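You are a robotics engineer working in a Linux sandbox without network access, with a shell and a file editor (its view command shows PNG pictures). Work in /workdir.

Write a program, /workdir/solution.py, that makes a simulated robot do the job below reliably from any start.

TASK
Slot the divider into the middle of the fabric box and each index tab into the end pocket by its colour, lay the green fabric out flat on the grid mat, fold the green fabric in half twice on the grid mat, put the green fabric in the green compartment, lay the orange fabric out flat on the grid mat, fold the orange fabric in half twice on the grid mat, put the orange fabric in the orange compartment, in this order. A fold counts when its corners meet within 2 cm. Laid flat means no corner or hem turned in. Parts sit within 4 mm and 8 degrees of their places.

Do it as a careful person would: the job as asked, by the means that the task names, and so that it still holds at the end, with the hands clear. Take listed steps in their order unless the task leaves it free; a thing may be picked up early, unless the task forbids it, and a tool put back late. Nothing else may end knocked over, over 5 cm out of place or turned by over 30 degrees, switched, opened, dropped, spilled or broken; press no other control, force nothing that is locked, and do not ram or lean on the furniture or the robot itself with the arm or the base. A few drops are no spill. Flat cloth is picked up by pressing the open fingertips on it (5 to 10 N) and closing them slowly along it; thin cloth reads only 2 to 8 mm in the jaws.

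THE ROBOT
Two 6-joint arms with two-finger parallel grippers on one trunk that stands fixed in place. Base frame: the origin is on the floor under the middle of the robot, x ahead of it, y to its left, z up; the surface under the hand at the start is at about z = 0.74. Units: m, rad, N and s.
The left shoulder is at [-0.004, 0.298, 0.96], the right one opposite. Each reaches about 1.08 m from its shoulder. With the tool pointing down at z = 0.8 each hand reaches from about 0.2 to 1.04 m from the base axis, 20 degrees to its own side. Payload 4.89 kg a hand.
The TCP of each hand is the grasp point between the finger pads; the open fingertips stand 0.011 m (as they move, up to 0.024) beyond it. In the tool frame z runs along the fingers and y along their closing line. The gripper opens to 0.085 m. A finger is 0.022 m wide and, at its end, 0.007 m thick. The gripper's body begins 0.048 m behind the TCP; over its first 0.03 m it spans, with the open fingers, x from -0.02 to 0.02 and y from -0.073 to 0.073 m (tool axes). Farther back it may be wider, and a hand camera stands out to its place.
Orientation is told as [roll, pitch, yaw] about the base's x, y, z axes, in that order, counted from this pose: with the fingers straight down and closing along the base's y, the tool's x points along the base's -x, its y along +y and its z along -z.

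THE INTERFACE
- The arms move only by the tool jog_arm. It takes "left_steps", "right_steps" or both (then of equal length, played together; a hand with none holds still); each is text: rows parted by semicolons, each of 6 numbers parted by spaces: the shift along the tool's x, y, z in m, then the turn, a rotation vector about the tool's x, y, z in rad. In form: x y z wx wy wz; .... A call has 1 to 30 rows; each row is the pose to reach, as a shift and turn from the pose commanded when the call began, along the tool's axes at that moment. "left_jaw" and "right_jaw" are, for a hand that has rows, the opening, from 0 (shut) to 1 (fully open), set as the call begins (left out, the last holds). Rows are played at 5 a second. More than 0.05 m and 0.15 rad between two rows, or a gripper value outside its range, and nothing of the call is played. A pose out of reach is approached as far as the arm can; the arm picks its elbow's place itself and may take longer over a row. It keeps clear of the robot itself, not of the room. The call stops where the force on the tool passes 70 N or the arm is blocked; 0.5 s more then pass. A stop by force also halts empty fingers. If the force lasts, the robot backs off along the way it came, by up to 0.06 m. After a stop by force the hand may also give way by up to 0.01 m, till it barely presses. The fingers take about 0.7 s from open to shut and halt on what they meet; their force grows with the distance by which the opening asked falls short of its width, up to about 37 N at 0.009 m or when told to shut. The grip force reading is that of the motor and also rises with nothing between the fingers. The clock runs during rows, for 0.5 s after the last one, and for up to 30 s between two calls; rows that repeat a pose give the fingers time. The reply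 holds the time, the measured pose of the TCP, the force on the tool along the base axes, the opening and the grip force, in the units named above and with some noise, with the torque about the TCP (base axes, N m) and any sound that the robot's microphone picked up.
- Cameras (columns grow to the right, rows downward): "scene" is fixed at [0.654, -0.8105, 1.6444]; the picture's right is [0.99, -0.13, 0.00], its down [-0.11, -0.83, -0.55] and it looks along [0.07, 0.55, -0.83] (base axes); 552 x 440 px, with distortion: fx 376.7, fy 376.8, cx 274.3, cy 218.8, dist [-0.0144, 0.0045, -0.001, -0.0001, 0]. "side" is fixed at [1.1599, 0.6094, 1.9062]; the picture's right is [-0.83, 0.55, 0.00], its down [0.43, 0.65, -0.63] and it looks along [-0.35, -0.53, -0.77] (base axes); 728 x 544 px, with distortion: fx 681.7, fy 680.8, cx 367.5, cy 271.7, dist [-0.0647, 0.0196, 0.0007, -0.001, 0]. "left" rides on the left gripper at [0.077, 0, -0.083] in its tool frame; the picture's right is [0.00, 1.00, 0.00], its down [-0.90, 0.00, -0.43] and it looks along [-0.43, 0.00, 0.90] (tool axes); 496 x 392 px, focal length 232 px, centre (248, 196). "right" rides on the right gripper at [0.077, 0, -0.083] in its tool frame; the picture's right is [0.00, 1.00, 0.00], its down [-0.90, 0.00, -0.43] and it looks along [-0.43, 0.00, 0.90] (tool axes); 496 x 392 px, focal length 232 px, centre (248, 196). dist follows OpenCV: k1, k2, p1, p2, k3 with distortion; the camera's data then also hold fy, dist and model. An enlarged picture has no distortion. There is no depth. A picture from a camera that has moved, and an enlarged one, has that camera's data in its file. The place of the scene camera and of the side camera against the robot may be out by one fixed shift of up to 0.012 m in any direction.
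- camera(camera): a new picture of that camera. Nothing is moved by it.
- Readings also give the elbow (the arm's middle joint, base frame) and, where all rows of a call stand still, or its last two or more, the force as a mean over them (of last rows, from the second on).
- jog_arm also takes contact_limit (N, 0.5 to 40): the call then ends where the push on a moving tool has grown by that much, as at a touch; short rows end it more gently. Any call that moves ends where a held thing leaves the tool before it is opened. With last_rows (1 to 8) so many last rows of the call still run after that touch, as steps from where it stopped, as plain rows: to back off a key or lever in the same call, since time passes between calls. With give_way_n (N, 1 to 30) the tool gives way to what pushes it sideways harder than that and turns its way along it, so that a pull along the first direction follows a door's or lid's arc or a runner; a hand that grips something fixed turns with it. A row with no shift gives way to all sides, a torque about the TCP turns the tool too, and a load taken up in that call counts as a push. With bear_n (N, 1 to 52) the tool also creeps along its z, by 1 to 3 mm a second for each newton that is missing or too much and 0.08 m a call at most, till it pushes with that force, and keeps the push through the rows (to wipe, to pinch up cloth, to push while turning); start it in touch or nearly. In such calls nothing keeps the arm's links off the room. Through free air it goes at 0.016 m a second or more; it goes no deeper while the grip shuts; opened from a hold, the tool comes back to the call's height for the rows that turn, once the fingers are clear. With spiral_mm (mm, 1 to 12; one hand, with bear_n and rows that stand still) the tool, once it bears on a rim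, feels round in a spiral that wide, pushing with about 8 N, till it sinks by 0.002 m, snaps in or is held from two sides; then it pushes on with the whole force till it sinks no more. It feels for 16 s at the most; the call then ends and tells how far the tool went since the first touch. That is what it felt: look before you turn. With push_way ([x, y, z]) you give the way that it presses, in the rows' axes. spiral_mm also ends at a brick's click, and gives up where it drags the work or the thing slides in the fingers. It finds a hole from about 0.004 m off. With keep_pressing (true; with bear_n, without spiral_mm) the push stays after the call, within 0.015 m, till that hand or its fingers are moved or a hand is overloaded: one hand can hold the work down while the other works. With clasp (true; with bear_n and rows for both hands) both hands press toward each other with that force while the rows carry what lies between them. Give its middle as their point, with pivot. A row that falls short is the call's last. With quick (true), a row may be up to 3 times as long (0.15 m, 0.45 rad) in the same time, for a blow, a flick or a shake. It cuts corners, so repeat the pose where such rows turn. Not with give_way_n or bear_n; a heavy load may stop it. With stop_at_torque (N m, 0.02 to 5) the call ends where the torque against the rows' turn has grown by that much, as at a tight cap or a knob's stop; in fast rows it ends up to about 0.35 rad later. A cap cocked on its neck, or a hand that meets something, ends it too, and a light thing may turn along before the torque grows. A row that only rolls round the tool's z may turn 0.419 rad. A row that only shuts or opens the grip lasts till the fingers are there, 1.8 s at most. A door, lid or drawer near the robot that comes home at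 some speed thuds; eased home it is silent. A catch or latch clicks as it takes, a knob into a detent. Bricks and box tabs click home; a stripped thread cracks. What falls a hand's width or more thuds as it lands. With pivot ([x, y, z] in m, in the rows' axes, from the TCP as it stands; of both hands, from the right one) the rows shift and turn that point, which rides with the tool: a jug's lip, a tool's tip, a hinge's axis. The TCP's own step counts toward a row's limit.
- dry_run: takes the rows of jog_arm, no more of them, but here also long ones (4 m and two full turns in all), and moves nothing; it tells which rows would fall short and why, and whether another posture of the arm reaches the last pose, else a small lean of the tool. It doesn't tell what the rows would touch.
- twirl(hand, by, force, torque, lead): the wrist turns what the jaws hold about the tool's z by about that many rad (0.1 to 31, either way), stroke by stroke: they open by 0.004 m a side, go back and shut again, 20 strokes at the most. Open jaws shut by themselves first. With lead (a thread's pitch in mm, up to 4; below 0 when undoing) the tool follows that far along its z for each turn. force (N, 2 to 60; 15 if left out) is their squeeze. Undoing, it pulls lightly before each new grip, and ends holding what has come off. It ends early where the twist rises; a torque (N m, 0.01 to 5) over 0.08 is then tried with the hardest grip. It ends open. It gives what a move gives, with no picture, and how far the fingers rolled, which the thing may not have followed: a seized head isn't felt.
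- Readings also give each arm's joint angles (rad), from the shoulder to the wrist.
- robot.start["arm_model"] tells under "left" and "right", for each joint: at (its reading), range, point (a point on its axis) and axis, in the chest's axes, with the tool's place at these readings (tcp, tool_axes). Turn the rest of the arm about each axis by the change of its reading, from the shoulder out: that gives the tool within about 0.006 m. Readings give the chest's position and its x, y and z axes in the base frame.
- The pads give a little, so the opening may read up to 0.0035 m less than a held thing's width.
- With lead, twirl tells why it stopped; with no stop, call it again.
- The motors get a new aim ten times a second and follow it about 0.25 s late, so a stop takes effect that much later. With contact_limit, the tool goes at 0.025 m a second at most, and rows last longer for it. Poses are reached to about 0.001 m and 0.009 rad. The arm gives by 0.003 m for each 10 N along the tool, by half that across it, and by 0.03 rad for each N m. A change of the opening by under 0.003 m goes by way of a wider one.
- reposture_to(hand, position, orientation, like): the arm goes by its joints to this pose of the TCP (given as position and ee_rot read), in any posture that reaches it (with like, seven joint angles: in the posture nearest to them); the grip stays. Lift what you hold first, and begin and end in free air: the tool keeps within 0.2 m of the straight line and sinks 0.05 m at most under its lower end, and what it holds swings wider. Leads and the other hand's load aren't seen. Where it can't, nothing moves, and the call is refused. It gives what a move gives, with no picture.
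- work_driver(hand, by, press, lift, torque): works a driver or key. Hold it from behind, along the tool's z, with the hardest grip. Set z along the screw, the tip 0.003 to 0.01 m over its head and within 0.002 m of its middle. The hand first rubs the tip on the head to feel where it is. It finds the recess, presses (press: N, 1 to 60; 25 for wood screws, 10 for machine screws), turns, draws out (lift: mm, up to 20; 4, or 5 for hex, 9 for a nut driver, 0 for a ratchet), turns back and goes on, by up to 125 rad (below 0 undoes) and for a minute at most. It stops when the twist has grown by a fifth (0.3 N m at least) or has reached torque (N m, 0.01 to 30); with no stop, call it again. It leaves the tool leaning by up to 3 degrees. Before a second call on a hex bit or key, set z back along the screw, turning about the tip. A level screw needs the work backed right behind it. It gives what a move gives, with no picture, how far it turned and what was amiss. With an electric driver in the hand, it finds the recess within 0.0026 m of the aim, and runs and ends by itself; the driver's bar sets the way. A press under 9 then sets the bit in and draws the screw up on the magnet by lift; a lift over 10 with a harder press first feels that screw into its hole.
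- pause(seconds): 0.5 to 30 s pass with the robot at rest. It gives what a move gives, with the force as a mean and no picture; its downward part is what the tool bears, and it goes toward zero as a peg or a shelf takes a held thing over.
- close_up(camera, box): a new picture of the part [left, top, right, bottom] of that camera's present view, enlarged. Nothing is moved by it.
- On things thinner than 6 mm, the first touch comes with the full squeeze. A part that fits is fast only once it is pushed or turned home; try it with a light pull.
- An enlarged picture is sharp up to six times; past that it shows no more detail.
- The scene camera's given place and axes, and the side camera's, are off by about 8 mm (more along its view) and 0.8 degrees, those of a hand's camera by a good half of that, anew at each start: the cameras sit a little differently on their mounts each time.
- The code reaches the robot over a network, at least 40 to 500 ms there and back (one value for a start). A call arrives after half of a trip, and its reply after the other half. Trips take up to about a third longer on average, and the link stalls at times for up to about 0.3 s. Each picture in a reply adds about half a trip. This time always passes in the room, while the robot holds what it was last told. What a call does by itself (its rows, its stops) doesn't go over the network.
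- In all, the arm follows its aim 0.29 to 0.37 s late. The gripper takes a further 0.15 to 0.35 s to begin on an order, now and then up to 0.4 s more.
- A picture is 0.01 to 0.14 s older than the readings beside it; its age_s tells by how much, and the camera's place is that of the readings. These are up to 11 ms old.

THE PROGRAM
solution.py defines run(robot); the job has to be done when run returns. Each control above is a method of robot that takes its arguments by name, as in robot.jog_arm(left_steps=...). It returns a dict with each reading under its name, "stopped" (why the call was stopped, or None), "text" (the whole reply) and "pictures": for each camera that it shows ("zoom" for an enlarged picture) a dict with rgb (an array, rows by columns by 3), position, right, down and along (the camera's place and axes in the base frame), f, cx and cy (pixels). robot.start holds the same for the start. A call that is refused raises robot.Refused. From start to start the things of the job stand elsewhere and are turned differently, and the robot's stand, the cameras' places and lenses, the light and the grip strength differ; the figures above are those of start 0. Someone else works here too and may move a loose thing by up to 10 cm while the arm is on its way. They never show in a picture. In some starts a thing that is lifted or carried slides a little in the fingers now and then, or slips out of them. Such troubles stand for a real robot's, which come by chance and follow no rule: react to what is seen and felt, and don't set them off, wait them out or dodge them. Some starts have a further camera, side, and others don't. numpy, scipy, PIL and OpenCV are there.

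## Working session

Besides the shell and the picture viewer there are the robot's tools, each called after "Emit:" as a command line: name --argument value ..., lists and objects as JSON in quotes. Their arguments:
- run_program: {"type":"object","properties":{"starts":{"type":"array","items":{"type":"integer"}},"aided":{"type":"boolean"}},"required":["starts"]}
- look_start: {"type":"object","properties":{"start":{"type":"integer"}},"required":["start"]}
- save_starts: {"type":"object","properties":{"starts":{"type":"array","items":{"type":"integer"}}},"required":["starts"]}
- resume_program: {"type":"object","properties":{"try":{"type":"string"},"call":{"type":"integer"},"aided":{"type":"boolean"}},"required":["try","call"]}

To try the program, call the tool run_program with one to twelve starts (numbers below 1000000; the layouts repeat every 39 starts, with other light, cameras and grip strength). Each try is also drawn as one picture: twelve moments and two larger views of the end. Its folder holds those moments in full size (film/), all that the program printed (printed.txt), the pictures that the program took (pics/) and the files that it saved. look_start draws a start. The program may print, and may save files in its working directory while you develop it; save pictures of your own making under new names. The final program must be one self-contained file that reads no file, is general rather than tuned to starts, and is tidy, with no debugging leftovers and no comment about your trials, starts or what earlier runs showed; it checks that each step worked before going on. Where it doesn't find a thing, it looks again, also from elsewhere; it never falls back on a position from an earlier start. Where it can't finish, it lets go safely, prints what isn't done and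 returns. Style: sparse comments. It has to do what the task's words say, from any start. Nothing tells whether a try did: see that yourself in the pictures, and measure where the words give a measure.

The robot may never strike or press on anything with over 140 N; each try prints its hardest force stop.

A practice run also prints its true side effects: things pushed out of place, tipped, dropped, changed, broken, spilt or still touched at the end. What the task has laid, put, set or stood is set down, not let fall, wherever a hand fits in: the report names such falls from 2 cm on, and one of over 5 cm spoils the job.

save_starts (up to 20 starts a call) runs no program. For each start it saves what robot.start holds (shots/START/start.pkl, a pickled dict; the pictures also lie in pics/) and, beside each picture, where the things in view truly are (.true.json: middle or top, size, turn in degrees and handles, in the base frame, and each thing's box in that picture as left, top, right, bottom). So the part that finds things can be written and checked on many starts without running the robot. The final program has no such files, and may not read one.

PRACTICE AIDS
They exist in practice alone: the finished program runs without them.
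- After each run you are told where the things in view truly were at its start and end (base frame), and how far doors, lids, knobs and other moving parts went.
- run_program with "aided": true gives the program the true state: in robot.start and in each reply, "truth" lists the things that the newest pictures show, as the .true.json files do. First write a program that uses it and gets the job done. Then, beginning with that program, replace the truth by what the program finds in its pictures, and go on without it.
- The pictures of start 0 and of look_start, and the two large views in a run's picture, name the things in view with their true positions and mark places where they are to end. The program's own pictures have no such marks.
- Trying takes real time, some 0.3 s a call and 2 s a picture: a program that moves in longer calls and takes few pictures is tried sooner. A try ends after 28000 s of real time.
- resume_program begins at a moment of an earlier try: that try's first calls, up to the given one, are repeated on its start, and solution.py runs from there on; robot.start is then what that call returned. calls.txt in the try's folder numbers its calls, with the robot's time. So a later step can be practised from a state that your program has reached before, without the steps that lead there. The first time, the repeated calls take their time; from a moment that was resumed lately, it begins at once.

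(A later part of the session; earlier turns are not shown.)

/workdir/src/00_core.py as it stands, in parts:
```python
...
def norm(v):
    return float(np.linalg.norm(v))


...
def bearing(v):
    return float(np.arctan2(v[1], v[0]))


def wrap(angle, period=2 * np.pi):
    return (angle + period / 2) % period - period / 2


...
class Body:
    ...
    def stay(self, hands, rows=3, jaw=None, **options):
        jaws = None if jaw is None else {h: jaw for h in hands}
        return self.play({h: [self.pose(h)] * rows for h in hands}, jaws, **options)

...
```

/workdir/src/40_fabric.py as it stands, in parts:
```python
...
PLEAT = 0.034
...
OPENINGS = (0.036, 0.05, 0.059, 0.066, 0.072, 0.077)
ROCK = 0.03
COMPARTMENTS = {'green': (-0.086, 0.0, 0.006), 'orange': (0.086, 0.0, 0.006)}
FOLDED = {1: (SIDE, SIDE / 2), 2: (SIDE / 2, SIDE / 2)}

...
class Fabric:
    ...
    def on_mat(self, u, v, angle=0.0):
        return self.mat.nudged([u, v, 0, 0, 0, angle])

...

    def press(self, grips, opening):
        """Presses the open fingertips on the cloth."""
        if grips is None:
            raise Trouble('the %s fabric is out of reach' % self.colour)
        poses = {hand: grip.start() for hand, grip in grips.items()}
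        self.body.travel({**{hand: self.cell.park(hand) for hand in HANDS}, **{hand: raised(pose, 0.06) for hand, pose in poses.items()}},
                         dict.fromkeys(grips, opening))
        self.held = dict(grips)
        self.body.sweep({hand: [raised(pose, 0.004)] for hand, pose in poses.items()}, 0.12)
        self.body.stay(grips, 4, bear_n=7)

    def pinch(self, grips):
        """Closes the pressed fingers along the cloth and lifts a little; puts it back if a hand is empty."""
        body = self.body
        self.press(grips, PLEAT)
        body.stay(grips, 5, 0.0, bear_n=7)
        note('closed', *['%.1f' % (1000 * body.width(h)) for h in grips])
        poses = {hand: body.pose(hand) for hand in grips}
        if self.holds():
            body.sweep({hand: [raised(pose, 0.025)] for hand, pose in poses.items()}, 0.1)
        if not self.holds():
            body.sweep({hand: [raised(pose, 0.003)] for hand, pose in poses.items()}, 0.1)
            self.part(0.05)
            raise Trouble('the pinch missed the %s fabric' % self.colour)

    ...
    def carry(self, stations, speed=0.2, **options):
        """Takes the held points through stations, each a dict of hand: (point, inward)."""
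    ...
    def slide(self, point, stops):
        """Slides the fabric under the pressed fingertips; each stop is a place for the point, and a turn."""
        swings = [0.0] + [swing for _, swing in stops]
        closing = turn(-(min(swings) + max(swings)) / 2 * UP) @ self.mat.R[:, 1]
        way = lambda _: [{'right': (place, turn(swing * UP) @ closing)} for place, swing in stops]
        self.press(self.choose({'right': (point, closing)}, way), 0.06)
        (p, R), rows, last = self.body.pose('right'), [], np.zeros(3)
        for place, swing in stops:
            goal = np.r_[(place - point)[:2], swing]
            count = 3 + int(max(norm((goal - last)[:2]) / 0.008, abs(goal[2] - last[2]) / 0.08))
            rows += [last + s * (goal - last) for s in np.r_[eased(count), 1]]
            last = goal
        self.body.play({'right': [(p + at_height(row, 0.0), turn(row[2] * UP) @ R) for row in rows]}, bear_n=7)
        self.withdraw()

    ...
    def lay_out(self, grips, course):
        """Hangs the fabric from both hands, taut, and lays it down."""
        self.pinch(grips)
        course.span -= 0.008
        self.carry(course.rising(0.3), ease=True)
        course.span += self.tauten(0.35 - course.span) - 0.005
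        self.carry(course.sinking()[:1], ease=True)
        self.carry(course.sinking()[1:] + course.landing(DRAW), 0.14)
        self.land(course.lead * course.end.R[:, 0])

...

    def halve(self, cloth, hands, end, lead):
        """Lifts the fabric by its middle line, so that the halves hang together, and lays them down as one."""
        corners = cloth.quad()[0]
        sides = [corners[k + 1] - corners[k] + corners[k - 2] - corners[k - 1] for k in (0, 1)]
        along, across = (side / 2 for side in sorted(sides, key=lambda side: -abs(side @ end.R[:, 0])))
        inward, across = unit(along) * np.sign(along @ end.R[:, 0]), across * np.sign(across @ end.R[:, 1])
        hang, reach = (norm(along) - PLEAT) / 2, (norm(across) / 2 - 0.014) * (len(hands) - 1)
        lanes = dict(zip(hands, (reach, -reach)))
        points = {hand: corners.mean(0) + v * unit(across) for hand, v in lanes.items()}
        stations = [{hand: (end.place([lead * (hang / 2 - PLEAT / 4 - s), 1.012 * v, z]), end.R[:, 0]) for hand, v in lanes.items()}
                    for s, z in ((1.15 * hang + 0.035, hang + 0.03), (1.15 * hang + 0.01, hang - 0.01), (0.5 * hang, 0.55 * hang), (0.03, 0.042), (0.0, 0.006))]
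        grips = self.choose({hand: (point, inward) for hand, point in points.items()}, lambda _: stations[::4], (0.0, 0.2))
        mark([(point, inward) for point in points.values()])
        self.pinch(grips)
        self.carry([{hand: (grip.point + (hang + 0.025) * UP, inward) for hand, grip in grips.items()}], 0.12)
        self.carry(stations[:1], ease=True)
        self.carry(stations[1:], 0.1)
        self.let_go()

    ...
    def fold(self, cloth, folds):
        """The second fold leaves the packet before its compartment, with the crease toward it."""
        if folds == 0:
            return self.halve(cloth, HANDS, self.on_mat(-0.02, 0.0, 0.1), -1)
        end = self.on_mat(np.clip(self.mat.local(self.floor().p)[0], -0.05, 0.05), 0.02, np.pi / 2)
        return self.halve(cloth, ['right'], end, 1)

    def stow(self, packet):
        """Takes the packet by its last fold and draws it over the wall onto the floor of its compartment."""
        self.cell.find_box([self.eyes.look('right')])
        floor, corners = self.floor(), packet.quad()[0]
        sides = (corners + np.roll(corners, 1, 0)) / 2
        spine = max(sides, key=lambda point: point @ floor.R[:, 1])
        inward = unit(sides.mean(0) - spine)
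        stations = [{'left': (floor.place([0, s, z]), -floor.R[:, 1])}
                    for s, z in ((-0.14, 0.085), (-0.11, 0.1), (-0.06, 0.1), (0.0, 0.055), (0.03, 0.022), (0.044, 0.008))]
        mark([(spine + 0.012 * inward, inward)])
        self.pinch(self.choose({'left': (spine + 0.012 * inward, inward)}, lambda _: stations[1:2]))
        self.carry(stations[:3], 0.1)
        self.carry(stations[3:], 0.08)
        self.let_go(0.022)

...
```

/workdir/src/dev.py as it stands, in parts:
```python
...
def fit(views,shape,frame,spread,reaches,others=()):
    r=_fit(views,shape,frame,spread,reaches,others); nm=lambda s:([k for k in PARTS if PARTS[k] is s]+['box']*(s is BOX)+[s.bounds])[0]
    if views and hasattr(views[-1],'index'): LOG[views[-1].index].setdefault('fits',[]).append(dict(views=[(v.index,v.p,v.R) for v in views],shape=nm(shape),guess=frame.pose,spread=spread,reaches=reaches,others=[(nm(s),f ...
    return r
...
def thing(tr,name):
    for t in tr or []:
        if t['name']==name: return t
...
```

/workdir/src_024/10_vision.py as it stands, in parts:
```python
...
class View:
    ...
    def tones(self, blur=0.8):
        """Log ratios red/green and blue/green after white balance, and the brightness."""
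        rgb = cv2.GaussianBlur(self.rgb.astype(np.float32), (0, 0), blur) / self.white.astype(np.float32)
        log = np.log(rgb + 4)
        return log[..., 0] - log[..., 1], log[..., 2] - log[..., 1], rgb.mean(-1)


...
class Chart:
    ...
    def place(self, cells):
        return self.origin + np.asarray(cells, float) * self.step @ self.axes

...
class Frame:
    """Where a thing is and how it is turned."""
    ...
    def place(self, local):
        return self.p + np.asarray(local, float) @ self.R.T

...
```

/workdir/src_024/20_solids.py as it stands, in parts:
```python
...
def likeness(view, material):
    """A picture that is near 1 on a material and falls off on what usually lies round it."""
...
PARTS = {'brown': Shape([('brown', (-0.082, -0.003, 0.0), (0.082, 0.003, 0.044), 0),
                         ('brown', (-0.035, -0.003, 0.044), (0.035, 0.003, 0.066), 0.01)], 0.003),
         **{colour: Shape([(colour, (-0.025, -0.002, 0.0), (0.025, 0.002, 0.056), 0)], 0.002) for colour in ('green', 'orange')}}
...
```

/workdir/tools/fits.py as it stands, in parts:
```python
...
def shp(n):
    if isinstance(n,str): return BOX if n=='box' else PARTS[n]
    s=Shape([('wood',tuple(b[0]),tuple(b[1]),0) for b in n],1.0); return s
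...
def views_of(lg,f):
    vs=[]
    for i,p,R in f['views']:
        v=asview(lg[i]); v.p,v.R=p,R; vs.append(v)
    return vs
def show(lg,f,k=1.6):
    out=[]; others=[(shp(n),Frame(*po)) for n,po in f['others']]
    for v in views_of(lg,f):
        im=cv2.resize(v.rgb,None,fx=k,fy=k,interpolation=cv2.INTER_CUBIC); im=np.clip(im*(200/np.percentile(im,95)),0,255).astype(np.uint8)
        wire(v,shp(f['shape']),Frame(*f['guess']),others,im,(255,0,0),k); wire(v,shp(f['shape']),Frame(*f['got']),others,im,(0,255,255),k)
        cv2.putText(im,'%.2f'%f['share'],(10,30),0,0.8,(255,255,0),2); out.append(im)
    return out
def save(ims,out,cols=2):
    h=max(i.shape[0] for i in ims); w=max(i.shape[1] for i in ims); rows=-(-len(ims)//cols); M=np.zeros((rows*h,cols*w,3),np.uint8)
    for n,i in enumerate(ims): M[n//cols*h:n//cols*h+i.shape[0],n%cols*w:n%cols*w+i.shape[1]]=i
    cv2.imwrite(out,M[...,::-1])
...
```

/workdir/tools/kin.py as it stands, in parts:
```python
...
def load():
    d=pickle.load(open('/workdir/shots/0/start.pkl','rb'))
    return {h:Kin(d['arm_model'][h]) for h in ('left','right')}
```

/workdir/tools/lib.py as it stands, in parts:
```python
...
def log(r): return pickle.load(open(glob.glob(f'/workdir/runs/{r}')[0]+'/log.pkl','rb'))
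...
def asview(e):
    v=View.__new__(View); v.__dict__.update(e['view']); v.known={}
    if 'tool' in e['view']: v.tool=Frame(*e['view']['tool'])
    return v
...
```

View /workdir/view/a.png

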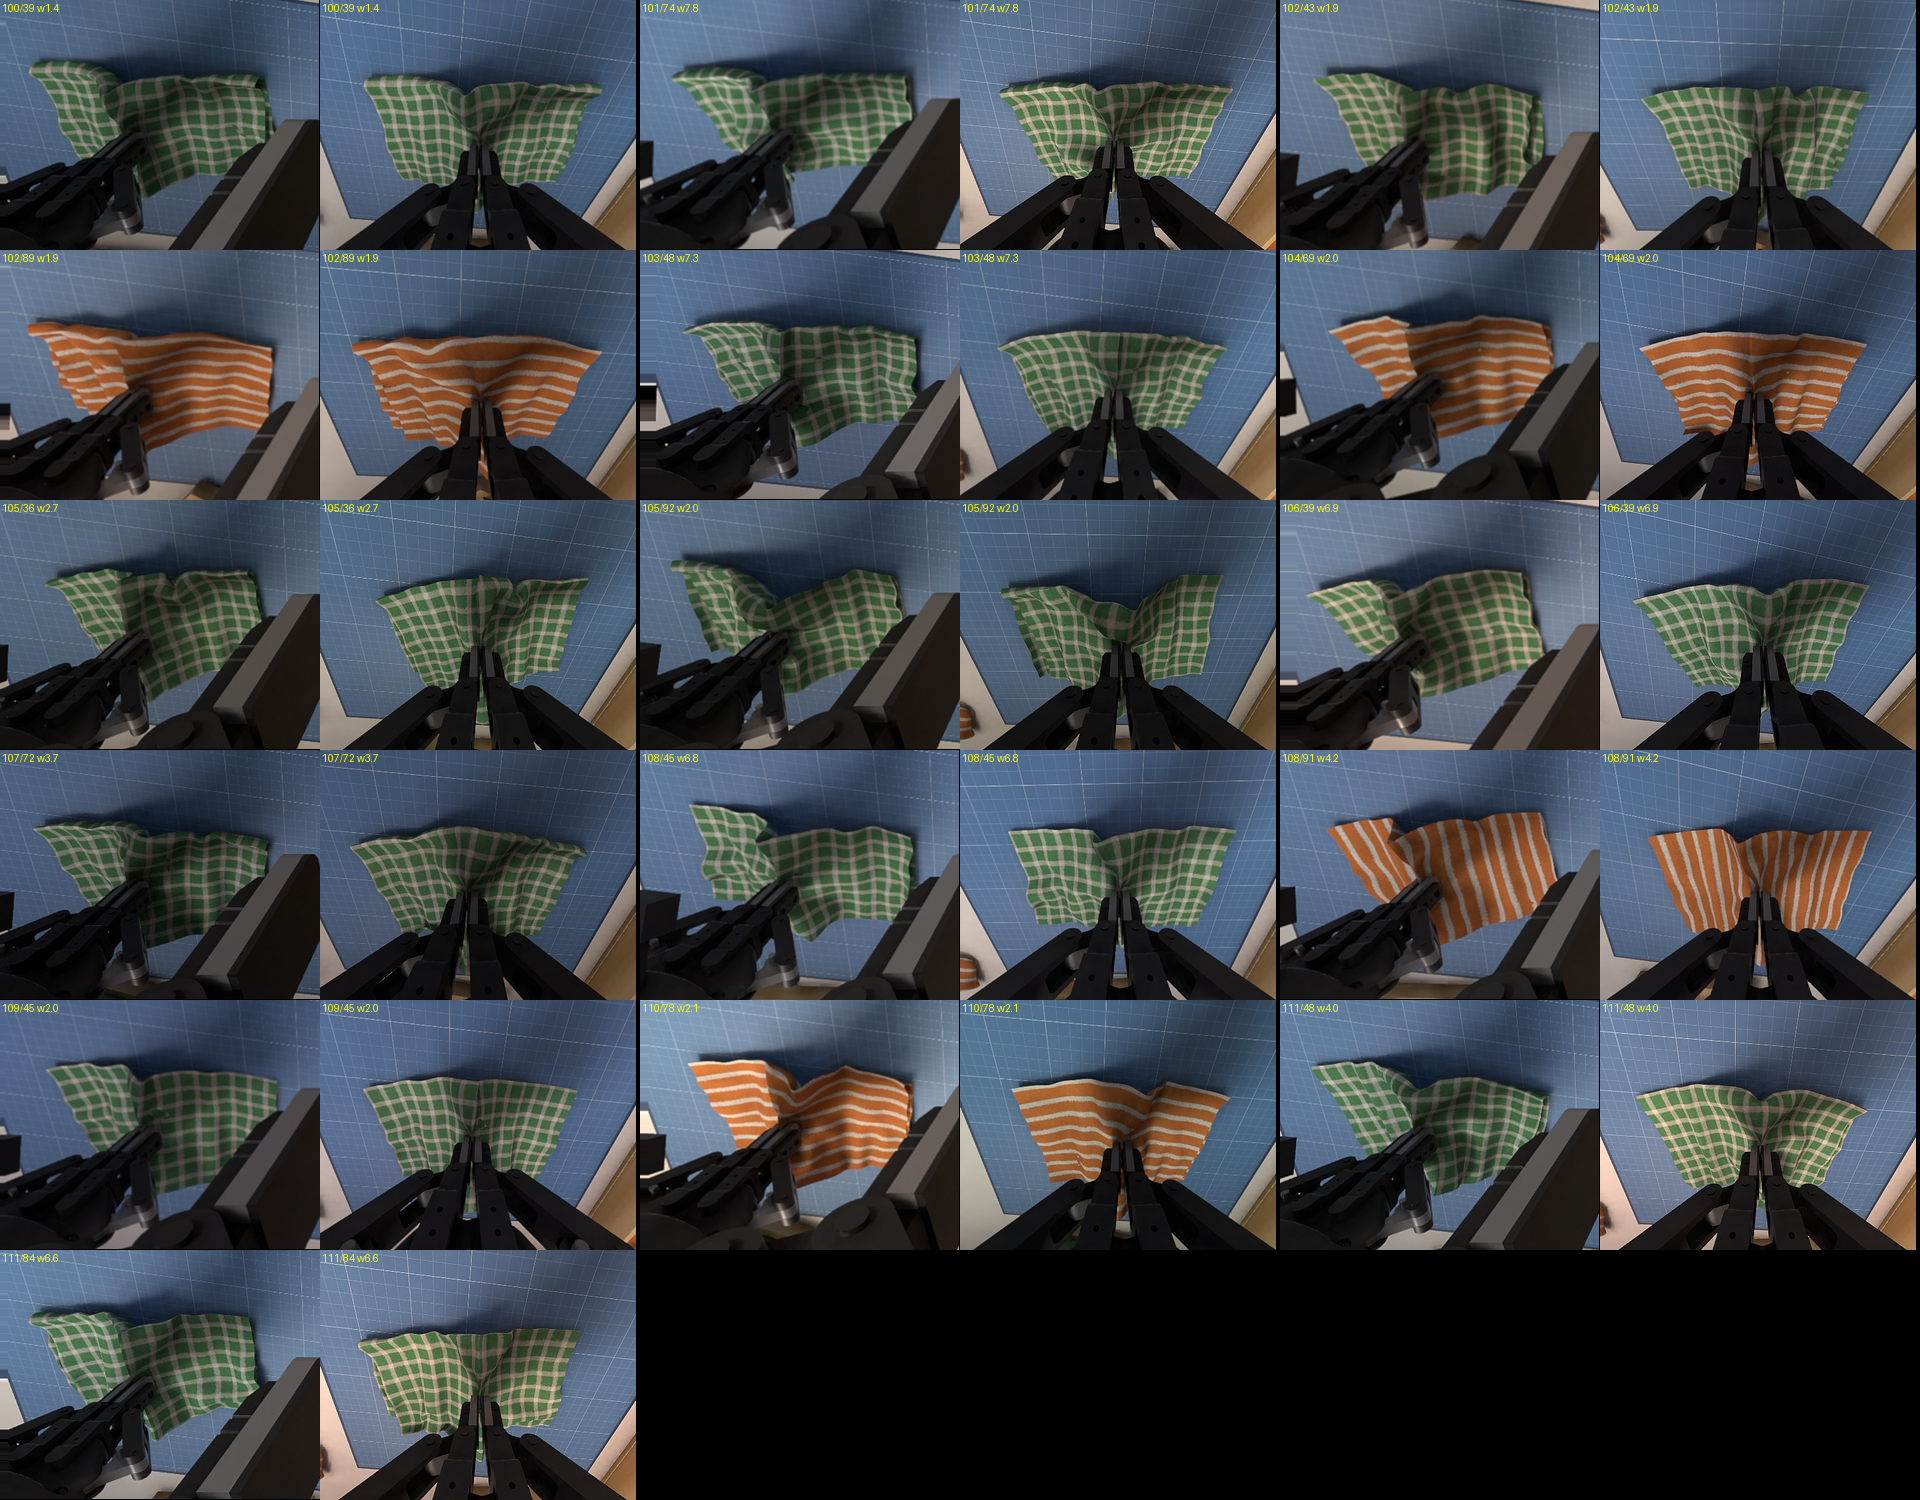

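```bash
cd /workdir && python3 - <<'E'
s=open('src/40_fabric.py').read()
s=s.replace('''    def pinch(self, grips):
        """Closes the pressed fingers along the cloth and lifts a little; puts it back if a hand is empty."""
        body = self.body
        self.press(grips, PLEAT)
        body.stay(grips, 5, 0.0, bear_n=7)
''','''    def pinch(self, grips, force=LIGHT):
        """Closes the pressed fingers along the cloth and lifts a little; puts it back if a hand is empty."""
        body = self.body
        self.press(grips, PLEAT, force)
        body.stay(grips, 5, 0.0, bear_n=force)
''')
s=s.replace("def press(self, grips, opening):","def press(self, grips, opening, force=LIGHT):")
s=s.replace("self.body.stay(grips, 4, bear_n=7)","self.body.stay(grips, 4 if force == LIGHT else 7, bear_n=force)")
s=s.replace("for row in rows]}, bear_n=7)","for row in rows]}, bear_n=LIGHT)")
s=s.replace("ROCK = 0.03\n","ROCK = 0.03\nLIGHT, FIRM = 7, 17\n")
s=s.replace("def halve(self, cloth, hands, end, lead):","def halve(self, cloth, hands, end, lead, force):")
s=s.replace("""        self.pinch(grips)
        self.carry([{hand: (grip.point + (hang""","""        self.pinch(grips, force)
        self.carry([{hand: (grip.point + (hang""")
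s=s.replace("self.on_mat(-0.02, 0.0, 0.1), -1)","self.on_mat(-0.02, 0.0, 0.1), -1, LIGHT)")
s=s.replace("['right'], end, 1)","['right'], end, 1, FIRM)")
s=s.replace('''"""The second fold leaves the packet before its compartment, with the crease toward it."""''','''"""The second fold needs a firm pinch to take both layers; it leaves the crease facing the compartment."""''')
s=s.replace("lambda _: stations[1:2]))","lambda _: stations[1:2]), FIRM)")
open('src/40_fabric.py','w').write(s)
E
for s in 116 119; do sed -n 1,14p runs/025_start$s/notes.txt | cut -c1-220; done; sed -n '/TROUBLE/,/RIGID/p' runs/025_start121/notes.txt | head -50 | cut -c1-200; cat tools/fits.py tools/drops.py
```

```text
[5 9 #0] table 0.7395
[14 26 #5] mat [ 0.7241 -0.2273  0.7395] -9.200534676495034 [-0.007  -0.0034 -0.0049 -0.0015  0.0011  0.0045] 0.1895703835027277 {'right': array([1.0352, 0.9333, 0.8711]), 'left': array([1.2394, 1.1333, 1.0625])}
[18 36 #7] box [0.8052 0.0549 0.7388] -9.1 0.84
[22 48 #9] inspect brown [np.float64(0.74), np.float64(0.21), np.float64(0.14), np.float64(0.11)] (array([ 0.9755, -0.202 ,  0.7742]), np.float64(55.3), array([0., 0., 1.]))
[22 48 #9] inspect green [np.float64(0.93), np.float64(0.21), np.float64(0.31), np.float64(0.29)] (array([ 0.9076, -0.212 ,  0.7726]), np.float64(53.0), array([0., 0., 1.]))
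[22 48 #9] inspect orange [np.float64(0.86), np.float64(0.31), np.float64(0.26), np.float64(0.12)] (array([ 0.9689, -0.1325,  0.7727]), np.float64(52.7), array([-0.,  0.,  1.]))
[24 58 #10] last look brown [ 0.3 -1.1  0. ] 0.27
[24 58 #10] TROUBLE the divider is no longer where it was
[28 67 #12] box [0.8048 0.055  0.7384] -9.1 0.82
[32 76 #14] inspect brown [np.float64(0.72), np.float64(0.16), np.float64(0.11), np.float64(0.12)] (array([ 0.9757, -0.2019,  0.774 ]), np.float64(55.4), array([0., 0., 1.]))
[32 76 #14] inspect green [np.float64(0.93), np.float64(0.27), np.float64(0.3), np.float64(0.28)] (array([ 0.9075, -0.2118,  0.7726]), np.float64(52.8), array([0., 0., 1.]))
[32 76 #14] inspect orange [np.float64(0.88), np.float64(0.33), np.float64(0.11), np.float64(0.31)] (array([ 0.9688, -0.1324,  0.7727]), np.float64(52.7), array([-0.,  0.,  1.]))
[34 85 #15] last look brown [ 0.4 -0.7 -0. ] 0.25
[34 85 #15] TROUBLE the divider is no longer where it was
[5 9 #0] table 0.7391
[14 28 #5] mat [ 0.724  -0.226   0.7391] -9.423493392482083 [-0.0074 -0.0063 -0.0065  0.0013  0.0049  0.0111] 0.1901377645515726 {'right': array([1.1937, 1.1167, 1.0758]), 'left': array([1.3802, 1.3267, 1.2665])}
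[18 38 #7] box [0.8059 0.0557 0.7395] -9.2 0.84
[22 49 #9] inspect brown [np.float64(0.63), np.float64(0.43), np.float64(0.09), np.float64(0.16)] (array([ 1.0088, -0.2328,  0.7753]), np.float64(56.9), array([ 0., -0.,  1.]))
[22 49 #9] inspect green [np.float64(0.98), np.float64(0.31), np.float64(0.27), np.float64(0.25)] (array([ 0.9423, -0.246 ,  0.7724]), np.float64(54.6), array([ 0., -0.,  1.]))
[22 49 #9] inspect orange [np.float64(0.94), np.float64(0.32), np.float64(0.29), np.float64(0.31)] (array([ 1.001 , -0.1642,  0.7726]), np.float64(54.2), array([-0., -0.,  1.]))
[24 59 #10] last look brown [-0.1 -1.2  0. ] 0.23
[24 59 #10] TROUBLE the divider is no longer where it was
[28 67 #12] box [0.8058 0.0555 0.7394] -9.3 0.83
[32 77 #14] inspect brown [np.float64(0.59), np.float64(0.33), np.float64(0.07), np.float64(0.14)] (array([ 1.0088, -0.2326,  0.7754]), np.float64(56.9), array([ 0., -0.,  1.]))
[32 77 #14] inspect green [np.float64(0.88), np.float64(0.31), np.float64(0.25), np.float64(0.18)] (array([ 0.9423, -0.2458,  0.7726]), np.float64(54.5), array([ 0., -0.,  1.]))
[32 77 #14] inspect orange [np.float64(0.95), np.float64(0.32), np.float64(0.23), np.float64(0.21)] (array([ 1.0009, -0.1641,  0.773 ]), np.float64(54.0), array([ 0., -0.,  1.]))
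[34 87 #15] last look brown [ 0.1 -0.4  0. ] 0.23
[34 87 #15] TROUBLE the divider is no longer where it was
[52 91 #16] TROUBLE the divider is not where it was expected
[54 97 #16] OFF right 0.0783 0.005 stopped in row 8 (right hand): the held thing left the tool; the commanded pose is now the measured one
[54 97 #16] OFF left 0.0692 0.309 stopped in row 8 (right hand): the held thing left the tool; the commanded pose is now the measured one
[54 97 #16] FAILED brown stopped in row 8 (right hand): the held thing left the tool; the commanded pose is now the measured one
[56 100 #17] last look green [0.4 1.8 0.2] 1.00
[62 110 #17] gripped 0.0502 [ 0.  -0.3  0.3] 0.0
[67 121 #18] register right [-1.2 -3.1  0.4] 0.87
[68 121 #19] register left [ 2.9 11.2 -0.2] 0.82
[68 121 #19] gauge [ 2.7 -0.1  2.6] [-0.8  0.1 -0.2] [-176.4   -0.7   67.4] 0.63
[72 128 #19] lower [ 0.1 -0.3 20.9] [0.4 0.5 0. ] stopped in row 10 (right hand): the force on the tool changed by as much as was asked; the commanded pose now lies on the row's line, as far along as 
[73 130 #19] lower [ 1.1 -0.  20.5] [ 0.5 -1.2  1.4] stopped in row 4 (right hand): the force on the tool changed by as much as was asked; the commanded pose now lies on the row's line, as far along a
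[75 131 #20] register right [ 0.3 -0.4  0.3] 0.87
[76 131 #21] register left [ 2.6 11.6 -0.5] 0.85
[76 131 #21] gauge [-0.5 -0.8  0.8] [1.2 1.3 0.7] [-177.4    0.3   56.7] 0.71
[80 140 #21] lower [ 0.9  0.  -0.2] [ 0.3 -0.2 -0.2] None
[83 144 #22] register right [-0.1  0.5 -0.8] 0.79
[84 144 #23] register left [ 3.  11.   0.2] 0.87
[84 144 #23] gauge [ 0.1 -0.  -1.6] [-0.3  0.1  0.9] [-177.5   -0.2   20.8] 0.76
[86 149 #24] last look orange [0.8 2.3 0.7] 0.97
[92 159 #24] gripped 0.0509 [ 0.1  0.  -0.1] 40.0
[97 168 #25] register right [0. 0. 0.] 0.00
[98 168 #26] box [0.8081 0.0583 0.7388] -9.0 0.70
[102 173 #27] register right [-3.6 -3.7  0.5] 0.83
[103 173 #28] register left [ 3.3  4.6 -0.1] 0.83
[103 173 #28] gauge [0.  0.8 2.4] [0.6 5.  0.8] [183.7  10.6  71.3] 0.87
[103 173 #28] TROUBLE the seat of the orange index tab is out of reach
[112 192 #30] box [0.8094 0.0545 0.7396] -9.6 0.68
[116 199 #32] inspect orange [np.float64(0.73), np.float64(0.34), 0.0, 0.0] (array([ 0.7449, -0.1805,  0.7663]), np.float64(80.0), array([0., 0., 1.]))
[116 199 #32] TROUBLE a place is out of reach
[120 207 #34] box [0.8094 0.0542 0.7401] -9.6 0.70
[124 215 #36] inspect orange [np.float64(0.73), np.float64(0.41), 0.0, 0.0] (array([ 0.7448, -0.1801,  0.7664]), np.float64(80.0), array([0., 0., 1.]))
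[124 215 #36] TROUBLE a place is out of reach
[128 222 #38] box [0.8093 0.0537 0.7405] -9.5 0.73
[132 230 #40] inspect orange [np.float64(0.71), np.float64(0.46), 0.0, 0.0] (array([ 0.7448, -0.1802,  0.7663]), np.float64(80.1), array([0., 0., 1.]))
[132 230 #40] TROUBLE a place is out of reach
[136 237 #42] box [0.8095 0.0541 0.7399] -9.6 0.71
[140 245 #44] inspect orange [np.float64(0.71), np.float64(0.4), 0.0, 0.0] (array([ 0.7449, -0.1803,  0.7664]), np.float64(80.0), array([0., 0., 1.]))
[140 245 #44] TROUBLE a place is out of reach
[144 252 #46] box [0.8094 0.0542 0.7401] -9.6 0.72
[148 260 #48] inspect orange [np.float64(0.71), np.float64(0.68), 0.0, 0.0] (array([ 0.7447, -0.1802,  0.7665]), np.float64(80.0), array([0., 0., 1.]))
[148 260 #48] TROUBLE a place is out of reach
[152 267 #50] box [0.8093 0.0537 0.7405] -9.6 0.72
[156 275 #52] inspect orange [np.float64(0.71), np.float64(0.42), 0.0, 0.0] (array([ 0.7449, -0.1803,  0.7663]), np.float64(80.0), array([0., 0., 1.]))
[156 275 #52] TROUBLE a place is out of reach
[156 275 #52] FAILED orange a place is out of reach
[156 275 #52] RIGID DONE
[271 528 #72] TROUBLE the green fabric is out of reach
[277 536 #75] cloth 0.0550 [18. -3. 11. 12.  5. 13.] 
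[277 536 #75] flaw [-0.12 -0.08] 18 0
[287 556 #75] flaw [-0.06  0.02] 15 0
# usage: fits.py run_dir out idx[:fit]... ; draws guess (red) and result (cyan) of the logged fits
from lib import *
import warnings; warnings.simplefilter('ignore')
def shp(n):
    if isinstance(n,str): return BOX if n=='box' else PARTS[n]
    s=Shape([('wood',tuple(b[0]),tuple(b[1]),0) for b in n],1.0); return s
def wire(v,shape,F,others,im,col,k):
    idx=borders(v,shape,F,others)[0]; px=v.project(F.place(shape.points[idx]))
    for x,y in (px+.5)*k-.5: cv2.circle(im,(int(round(x)),int(round(y))),1,col,-1)
def views_of(lg,f):
    vs=[]
    for i,p,R in f['views']:
        v=asview(lg[i]); v.p,v.R=p,R; vs.append(v)
    return vs
def show(lg,f,k=1.6):
    out=[]; others=[(shp(n),Frame(*po)) for n,po in f['others']]
    for v in views_of(lg,f):
        im=cv2.resize(v.rgb,None,fx=k,fy=k,interpolation=cv2.INTER_CUBIC); im=np.clip(im*(200/np.percentile(im,95)),0,255).astype(np.uint8)
        wire(v,shp(f['shape']),Frame(*f['guess']),others,im,(255,0,0),k); wire(v,shp(f['shape']),Frame(*f['got']),others,im,(0,255,255),k)
        cv2.putText(im,'%.2f'%f['share'],(10,30),0,0.8,(255,255,0),2); out.append(im)
    return out
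def save(ims,out,cols=2):
    h=max(i.shape[0] for i in ims); w=max(i.shape[1] for i in ims); rows=-(-len(ims)//cols); M=np.zeros((rows*h,cols*w,3),np.uint8)
    for n,i in enumerate(ims): M[n//cols*h:n//cols*h+i.shape[0],n%cols*w:n%cols*w+i.shape[1]]=i
    cv2.imwrite(out,M[...,::-1])
if __name__=='__main__':
    lg=log(sys.argv[1]); ims=[]
    for a in sys.argv[3:]:
        i,_,j=a.partition(':'); ims+=show(lg,lg[int(i)]['fits'][int(j or -1)])
    save(ims,sys.argv[2])
from lib import *
NM={'brown':'divider','green':'green index tab','orange':'orange index tab'}
def cases():
    out=[]
    for d in sorted(glob.glob('/workdir/runs/023_start*'),key=lambda d:int(d.split('start')[1])):
        lg=pickle.load(open(d+'/log.pkl','rb')); es=[e for e in lg if e['tag']=='dropped']
        for i in range(0,len(es)-2,3): out.append((d.split('start')[1],es[i:i+3]))
    return out
if __name__=='__main__':
    ims=[];L=[]
    for n,(s,es) in enumerate(cases()):
        e=es[0]; t=thing(e['truth'],NM[e['name']]) or thing(es[-1]['truth'],NM[e['name']]); print(n,s,e['name'],t and (t['centre'],t['yaw'],t['tilt']))
        ims.append(es[0]['view']['rgb']); L.append('%d %s'%(n,e['name']))
    mont(ims,8,240,200,'../view/a.png',L)
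```

```bash
cd /workdir/tools && python3 - <<'E'
from fits import *
ims=[]
for r,ks in (('025_start116',[(8,0),(9,0)]),('025_start116',[(9,0)]),('025_start119',[(9,0)])):
    pass
lg=log('025_start116'); print([(k,e['tag'],len(e.get('fits',[]))) for k,e in enumerate(lg[:11])])
ims+=show(lg,lg[8]['fits'][0],1.3); ims+=show(lg,lg[9]['fits'][0],1.3)
lg=log('025_start119'); ims+=show(lg,lg[8]['fits'][0],1.3); ims+=show(lg,lg[9]['fits'][0],1.3)
save(ims,'../view/a.png',3)
E
grep -h "last look brown" ../runs/02[0-5]*/notes.txt | awk '{print $NF}' | sort -n | tr '\n' ' '
```

```text
[(0, 'find_mat', 0), (1, 'find_mat', 0), (2, 'find_mat', 0), (3, 'find_mat', 0), (4, 'find_mat', 0), (5, 'overview', 0), (6, 'overview', 1), (7, 'inspect', 0), (8, 'inspect', 12), (9, 'take', 1), (10, 'overview', 0)]
0.21 0.22 0.23 0.23 0.23 0.24 0.24 0.25 0.27 0.28 0.28 0.28 0.30 0.30 0.42 0.48 0.54 0.55 0.57 0.57 0.59 0.59 0.59 0.60 0.62 0.62 0.63 0.64 0.64 0.64 0.66 0.66 0.67 0.68 0.68 0.70 0.71 0.72 0.72 0.72 0.73 0.73 0.73 0.74 0.74 0.74 0.75 0.75 0.75 0.76 0.77 0.78 0.78 0.79 0.80 0.81 0.81 0.82 0.82 0.83 0.84 0.84 0.85 0.88 0.90 0.91 0.92 0.93 0.94 0.94 0.94 0.94 0.99 0.99 
```

View /workdir/view/a.png

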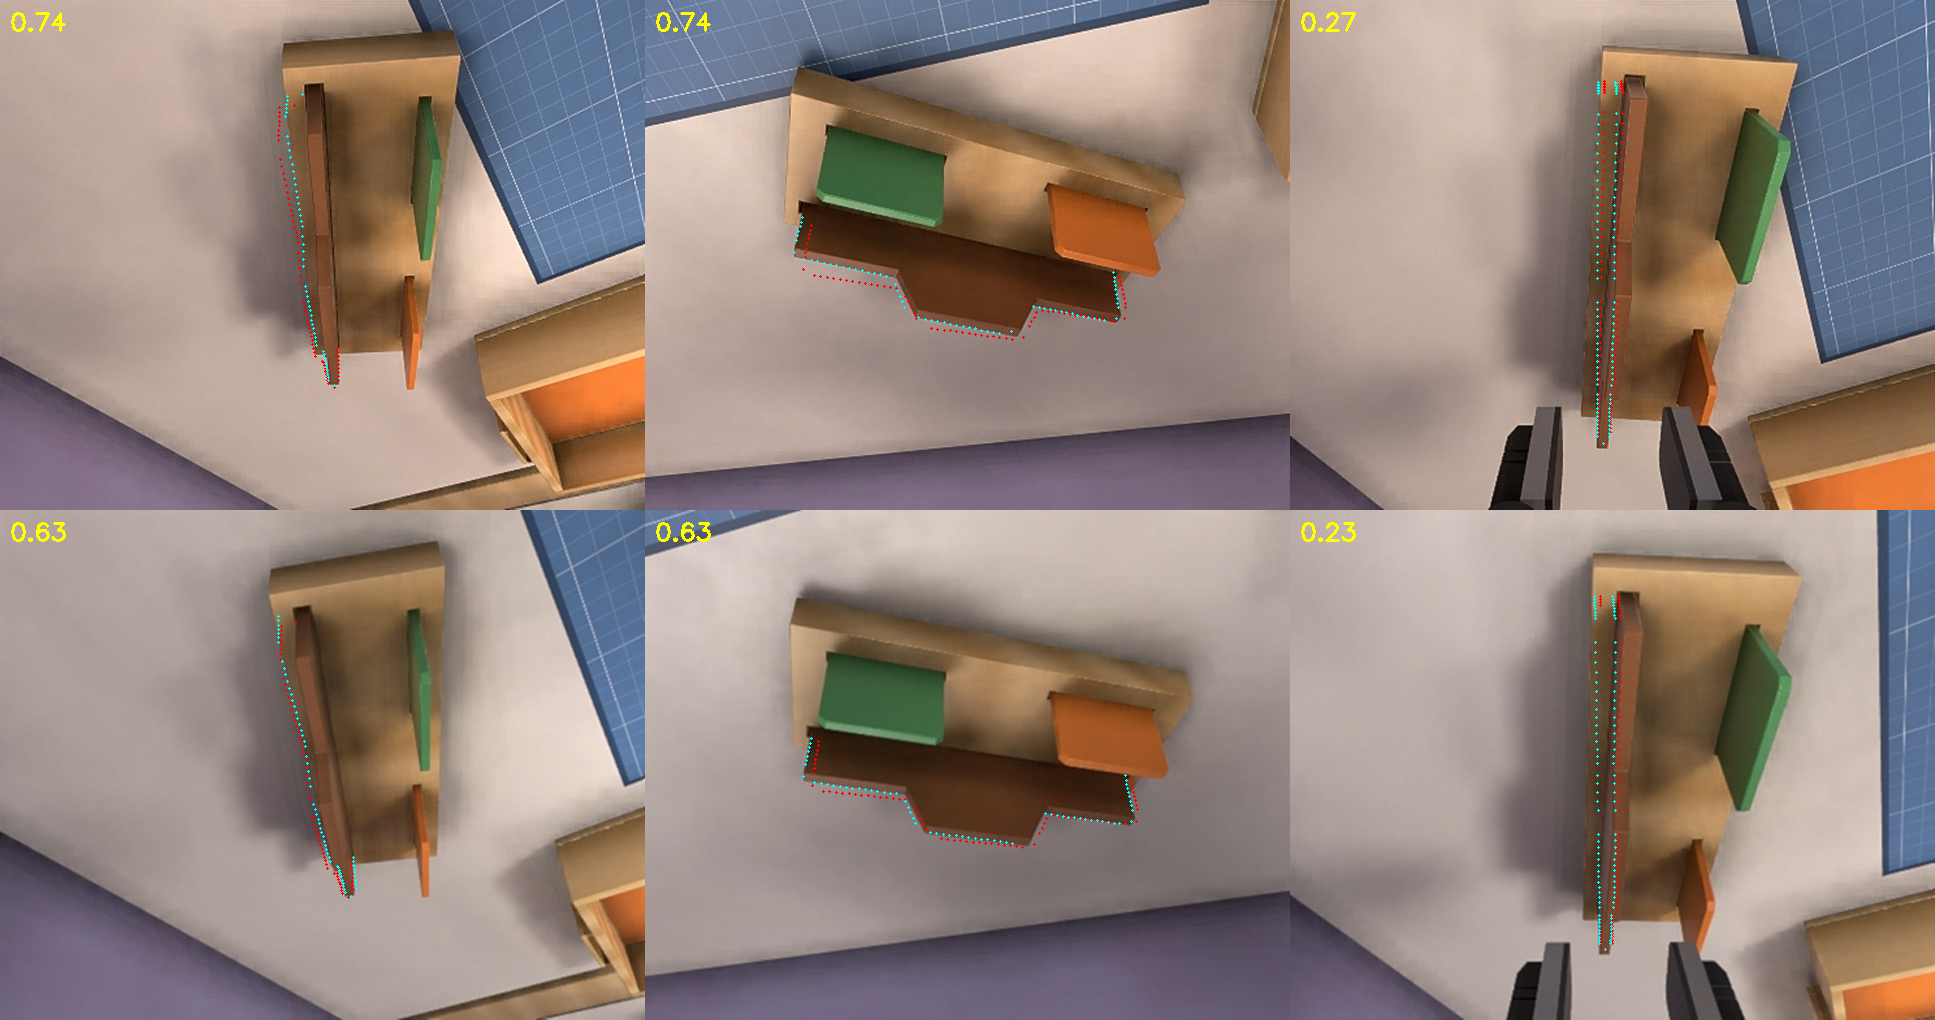

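```bash
cd /workdir/tools && cat > t_inspect.py <<'E'
from fits import *
import time
NM={'brown':'divider','green':'green index tab','orange':'orange index tab'}
def cases(pats):
    for pat in pats:
        for d in sorted(glob.glob(f'/workdir/runs/{pat}')):
            if not os.path.exists(d+'/log.pkl'): continue
            lg=pickle.load(open(d+'/log.pkl','rb'))
            for k,e in enumerate(lg):
                if e['tag']=='inspect' and e.get('fits'):
                    for name in NM:
                        fs=[f for f in e['fits'] if isinstance(f['shape'],str) and f['shape']==name]; t=thing(e['truth'],NM[name])
                        if fs and t: yield d.split('/')[-1],k,name,t,fs,lg
                    break
def err(name,F,t):
    return 1000*norm((F.place(PARTS[name].middle)-t['centre'])[:2]), np.degrees(wrap(bearing(F.R[:,0])-np.radians(t['yaw']),np.pi))
if __name__=='__main__':
    V={'old':np.geomspace(.008,.001,4),'A':[.008,.008,.004,.002,.001],'B':[.012,.008,.004,.002,.001]}
    R={k:[] for k in V}
    for d,k,name,t,fs,lg in cases(sys.argv[1:]):
        if name!='brown': continue
        f=max(fs,key=lambda f:f['share']); out=[]
        for key,re in V.items():
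            F,s=fit(views_of(lg,f),PARTS[name],Frame(*f['guess']),f['spread'],re,[(shp(n),Frame(*po)) for n,po in f['others']])
            R[key].append((*err(name,F,t),s)); out.append('%.1f %.1f %.2f'%R[key][-1])
        if max(R[key][-1][0] for key in V)>2.5 or min(R[key][-1][2] for key in V)<.75: print(d,k,name,t['yaw'],' | '.join(out),flush=True)
    for key in V: a=np.abs(R[key]); print(key,len(a),np.percentile(a,[50,90,100],axis=0).round(2).tolist(),a[:,2].min())
E
time python3 t_inspect.py '026*' '025*' '024*' '020*' '021*' '022*'
```

```text
026_start110 8 brown -118.0 2.1 0.4 0.62 | 2.1 0.4 0.62 | 2.1 0.4 0.62
025_start116 8 brown -128.0 3.3 3.3 0.74 | 3.3 3.3 0.74 | 3.3 3.3 0.75
025_start119 8 brown -125.0 2.9 1.9 0.63 | 2.9 1.9 0.63 | 2.9 1.9 0.63
025_start120 8 brown -123.0 0.6 0.9 0.71 | 1.1 0.0 0.78 | 0.7 1.0 0.71
025_start121 8 brown -98.0 2.6 -0.6 0.96 | 2.6 -0.6 0.96 | 2.6 -0.6 0.96
025_start122 8 brown -131.0 1.1 0.3 0.66 | 1.1 0.3 0.66 | 1.1 0.3 0.66Traceback (most recent call last):
  File "/workdir/tools/t_inspect.py", line 20, in <module>
    for d,k,name,t,fs,lg in cases(sys.argv[1:]):
                            ~~~~~^^^^^^^^^^^^^^
  File "/workdir/tools/t_inspect.py", line 12, in cases
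    fs=[f for f in e['fits'] if isinstance(f['shape'],str) and f['shape']==name]; t=thing(e['truth'],NM[name])
                                                                                          ~^^^^^^^^^
KeyError: 'truth'

real	0m33.947s
user	0m30.851s
sys	0m2.337s
```

```bash
cd /workdir/tools && python3 - <<'E'
from fits import *
ims=[]
for r in ('025_start116','025_start119','026_start110'):
    lg=log(r)
    for k in (7,8):
        v=asview(lg[k]); red,blue,br=v.tones()
        ims+= [np.dstack([np.clip(likeness(v,'brown')*170,0,255)]*3).astype(np.uint8), np.clip(np.dstack([red*400,-blue*300,br]),0,255).astype(np.uint8)]
save(ims,'../view/a.png',4)
E
```

```text
(no output)
```

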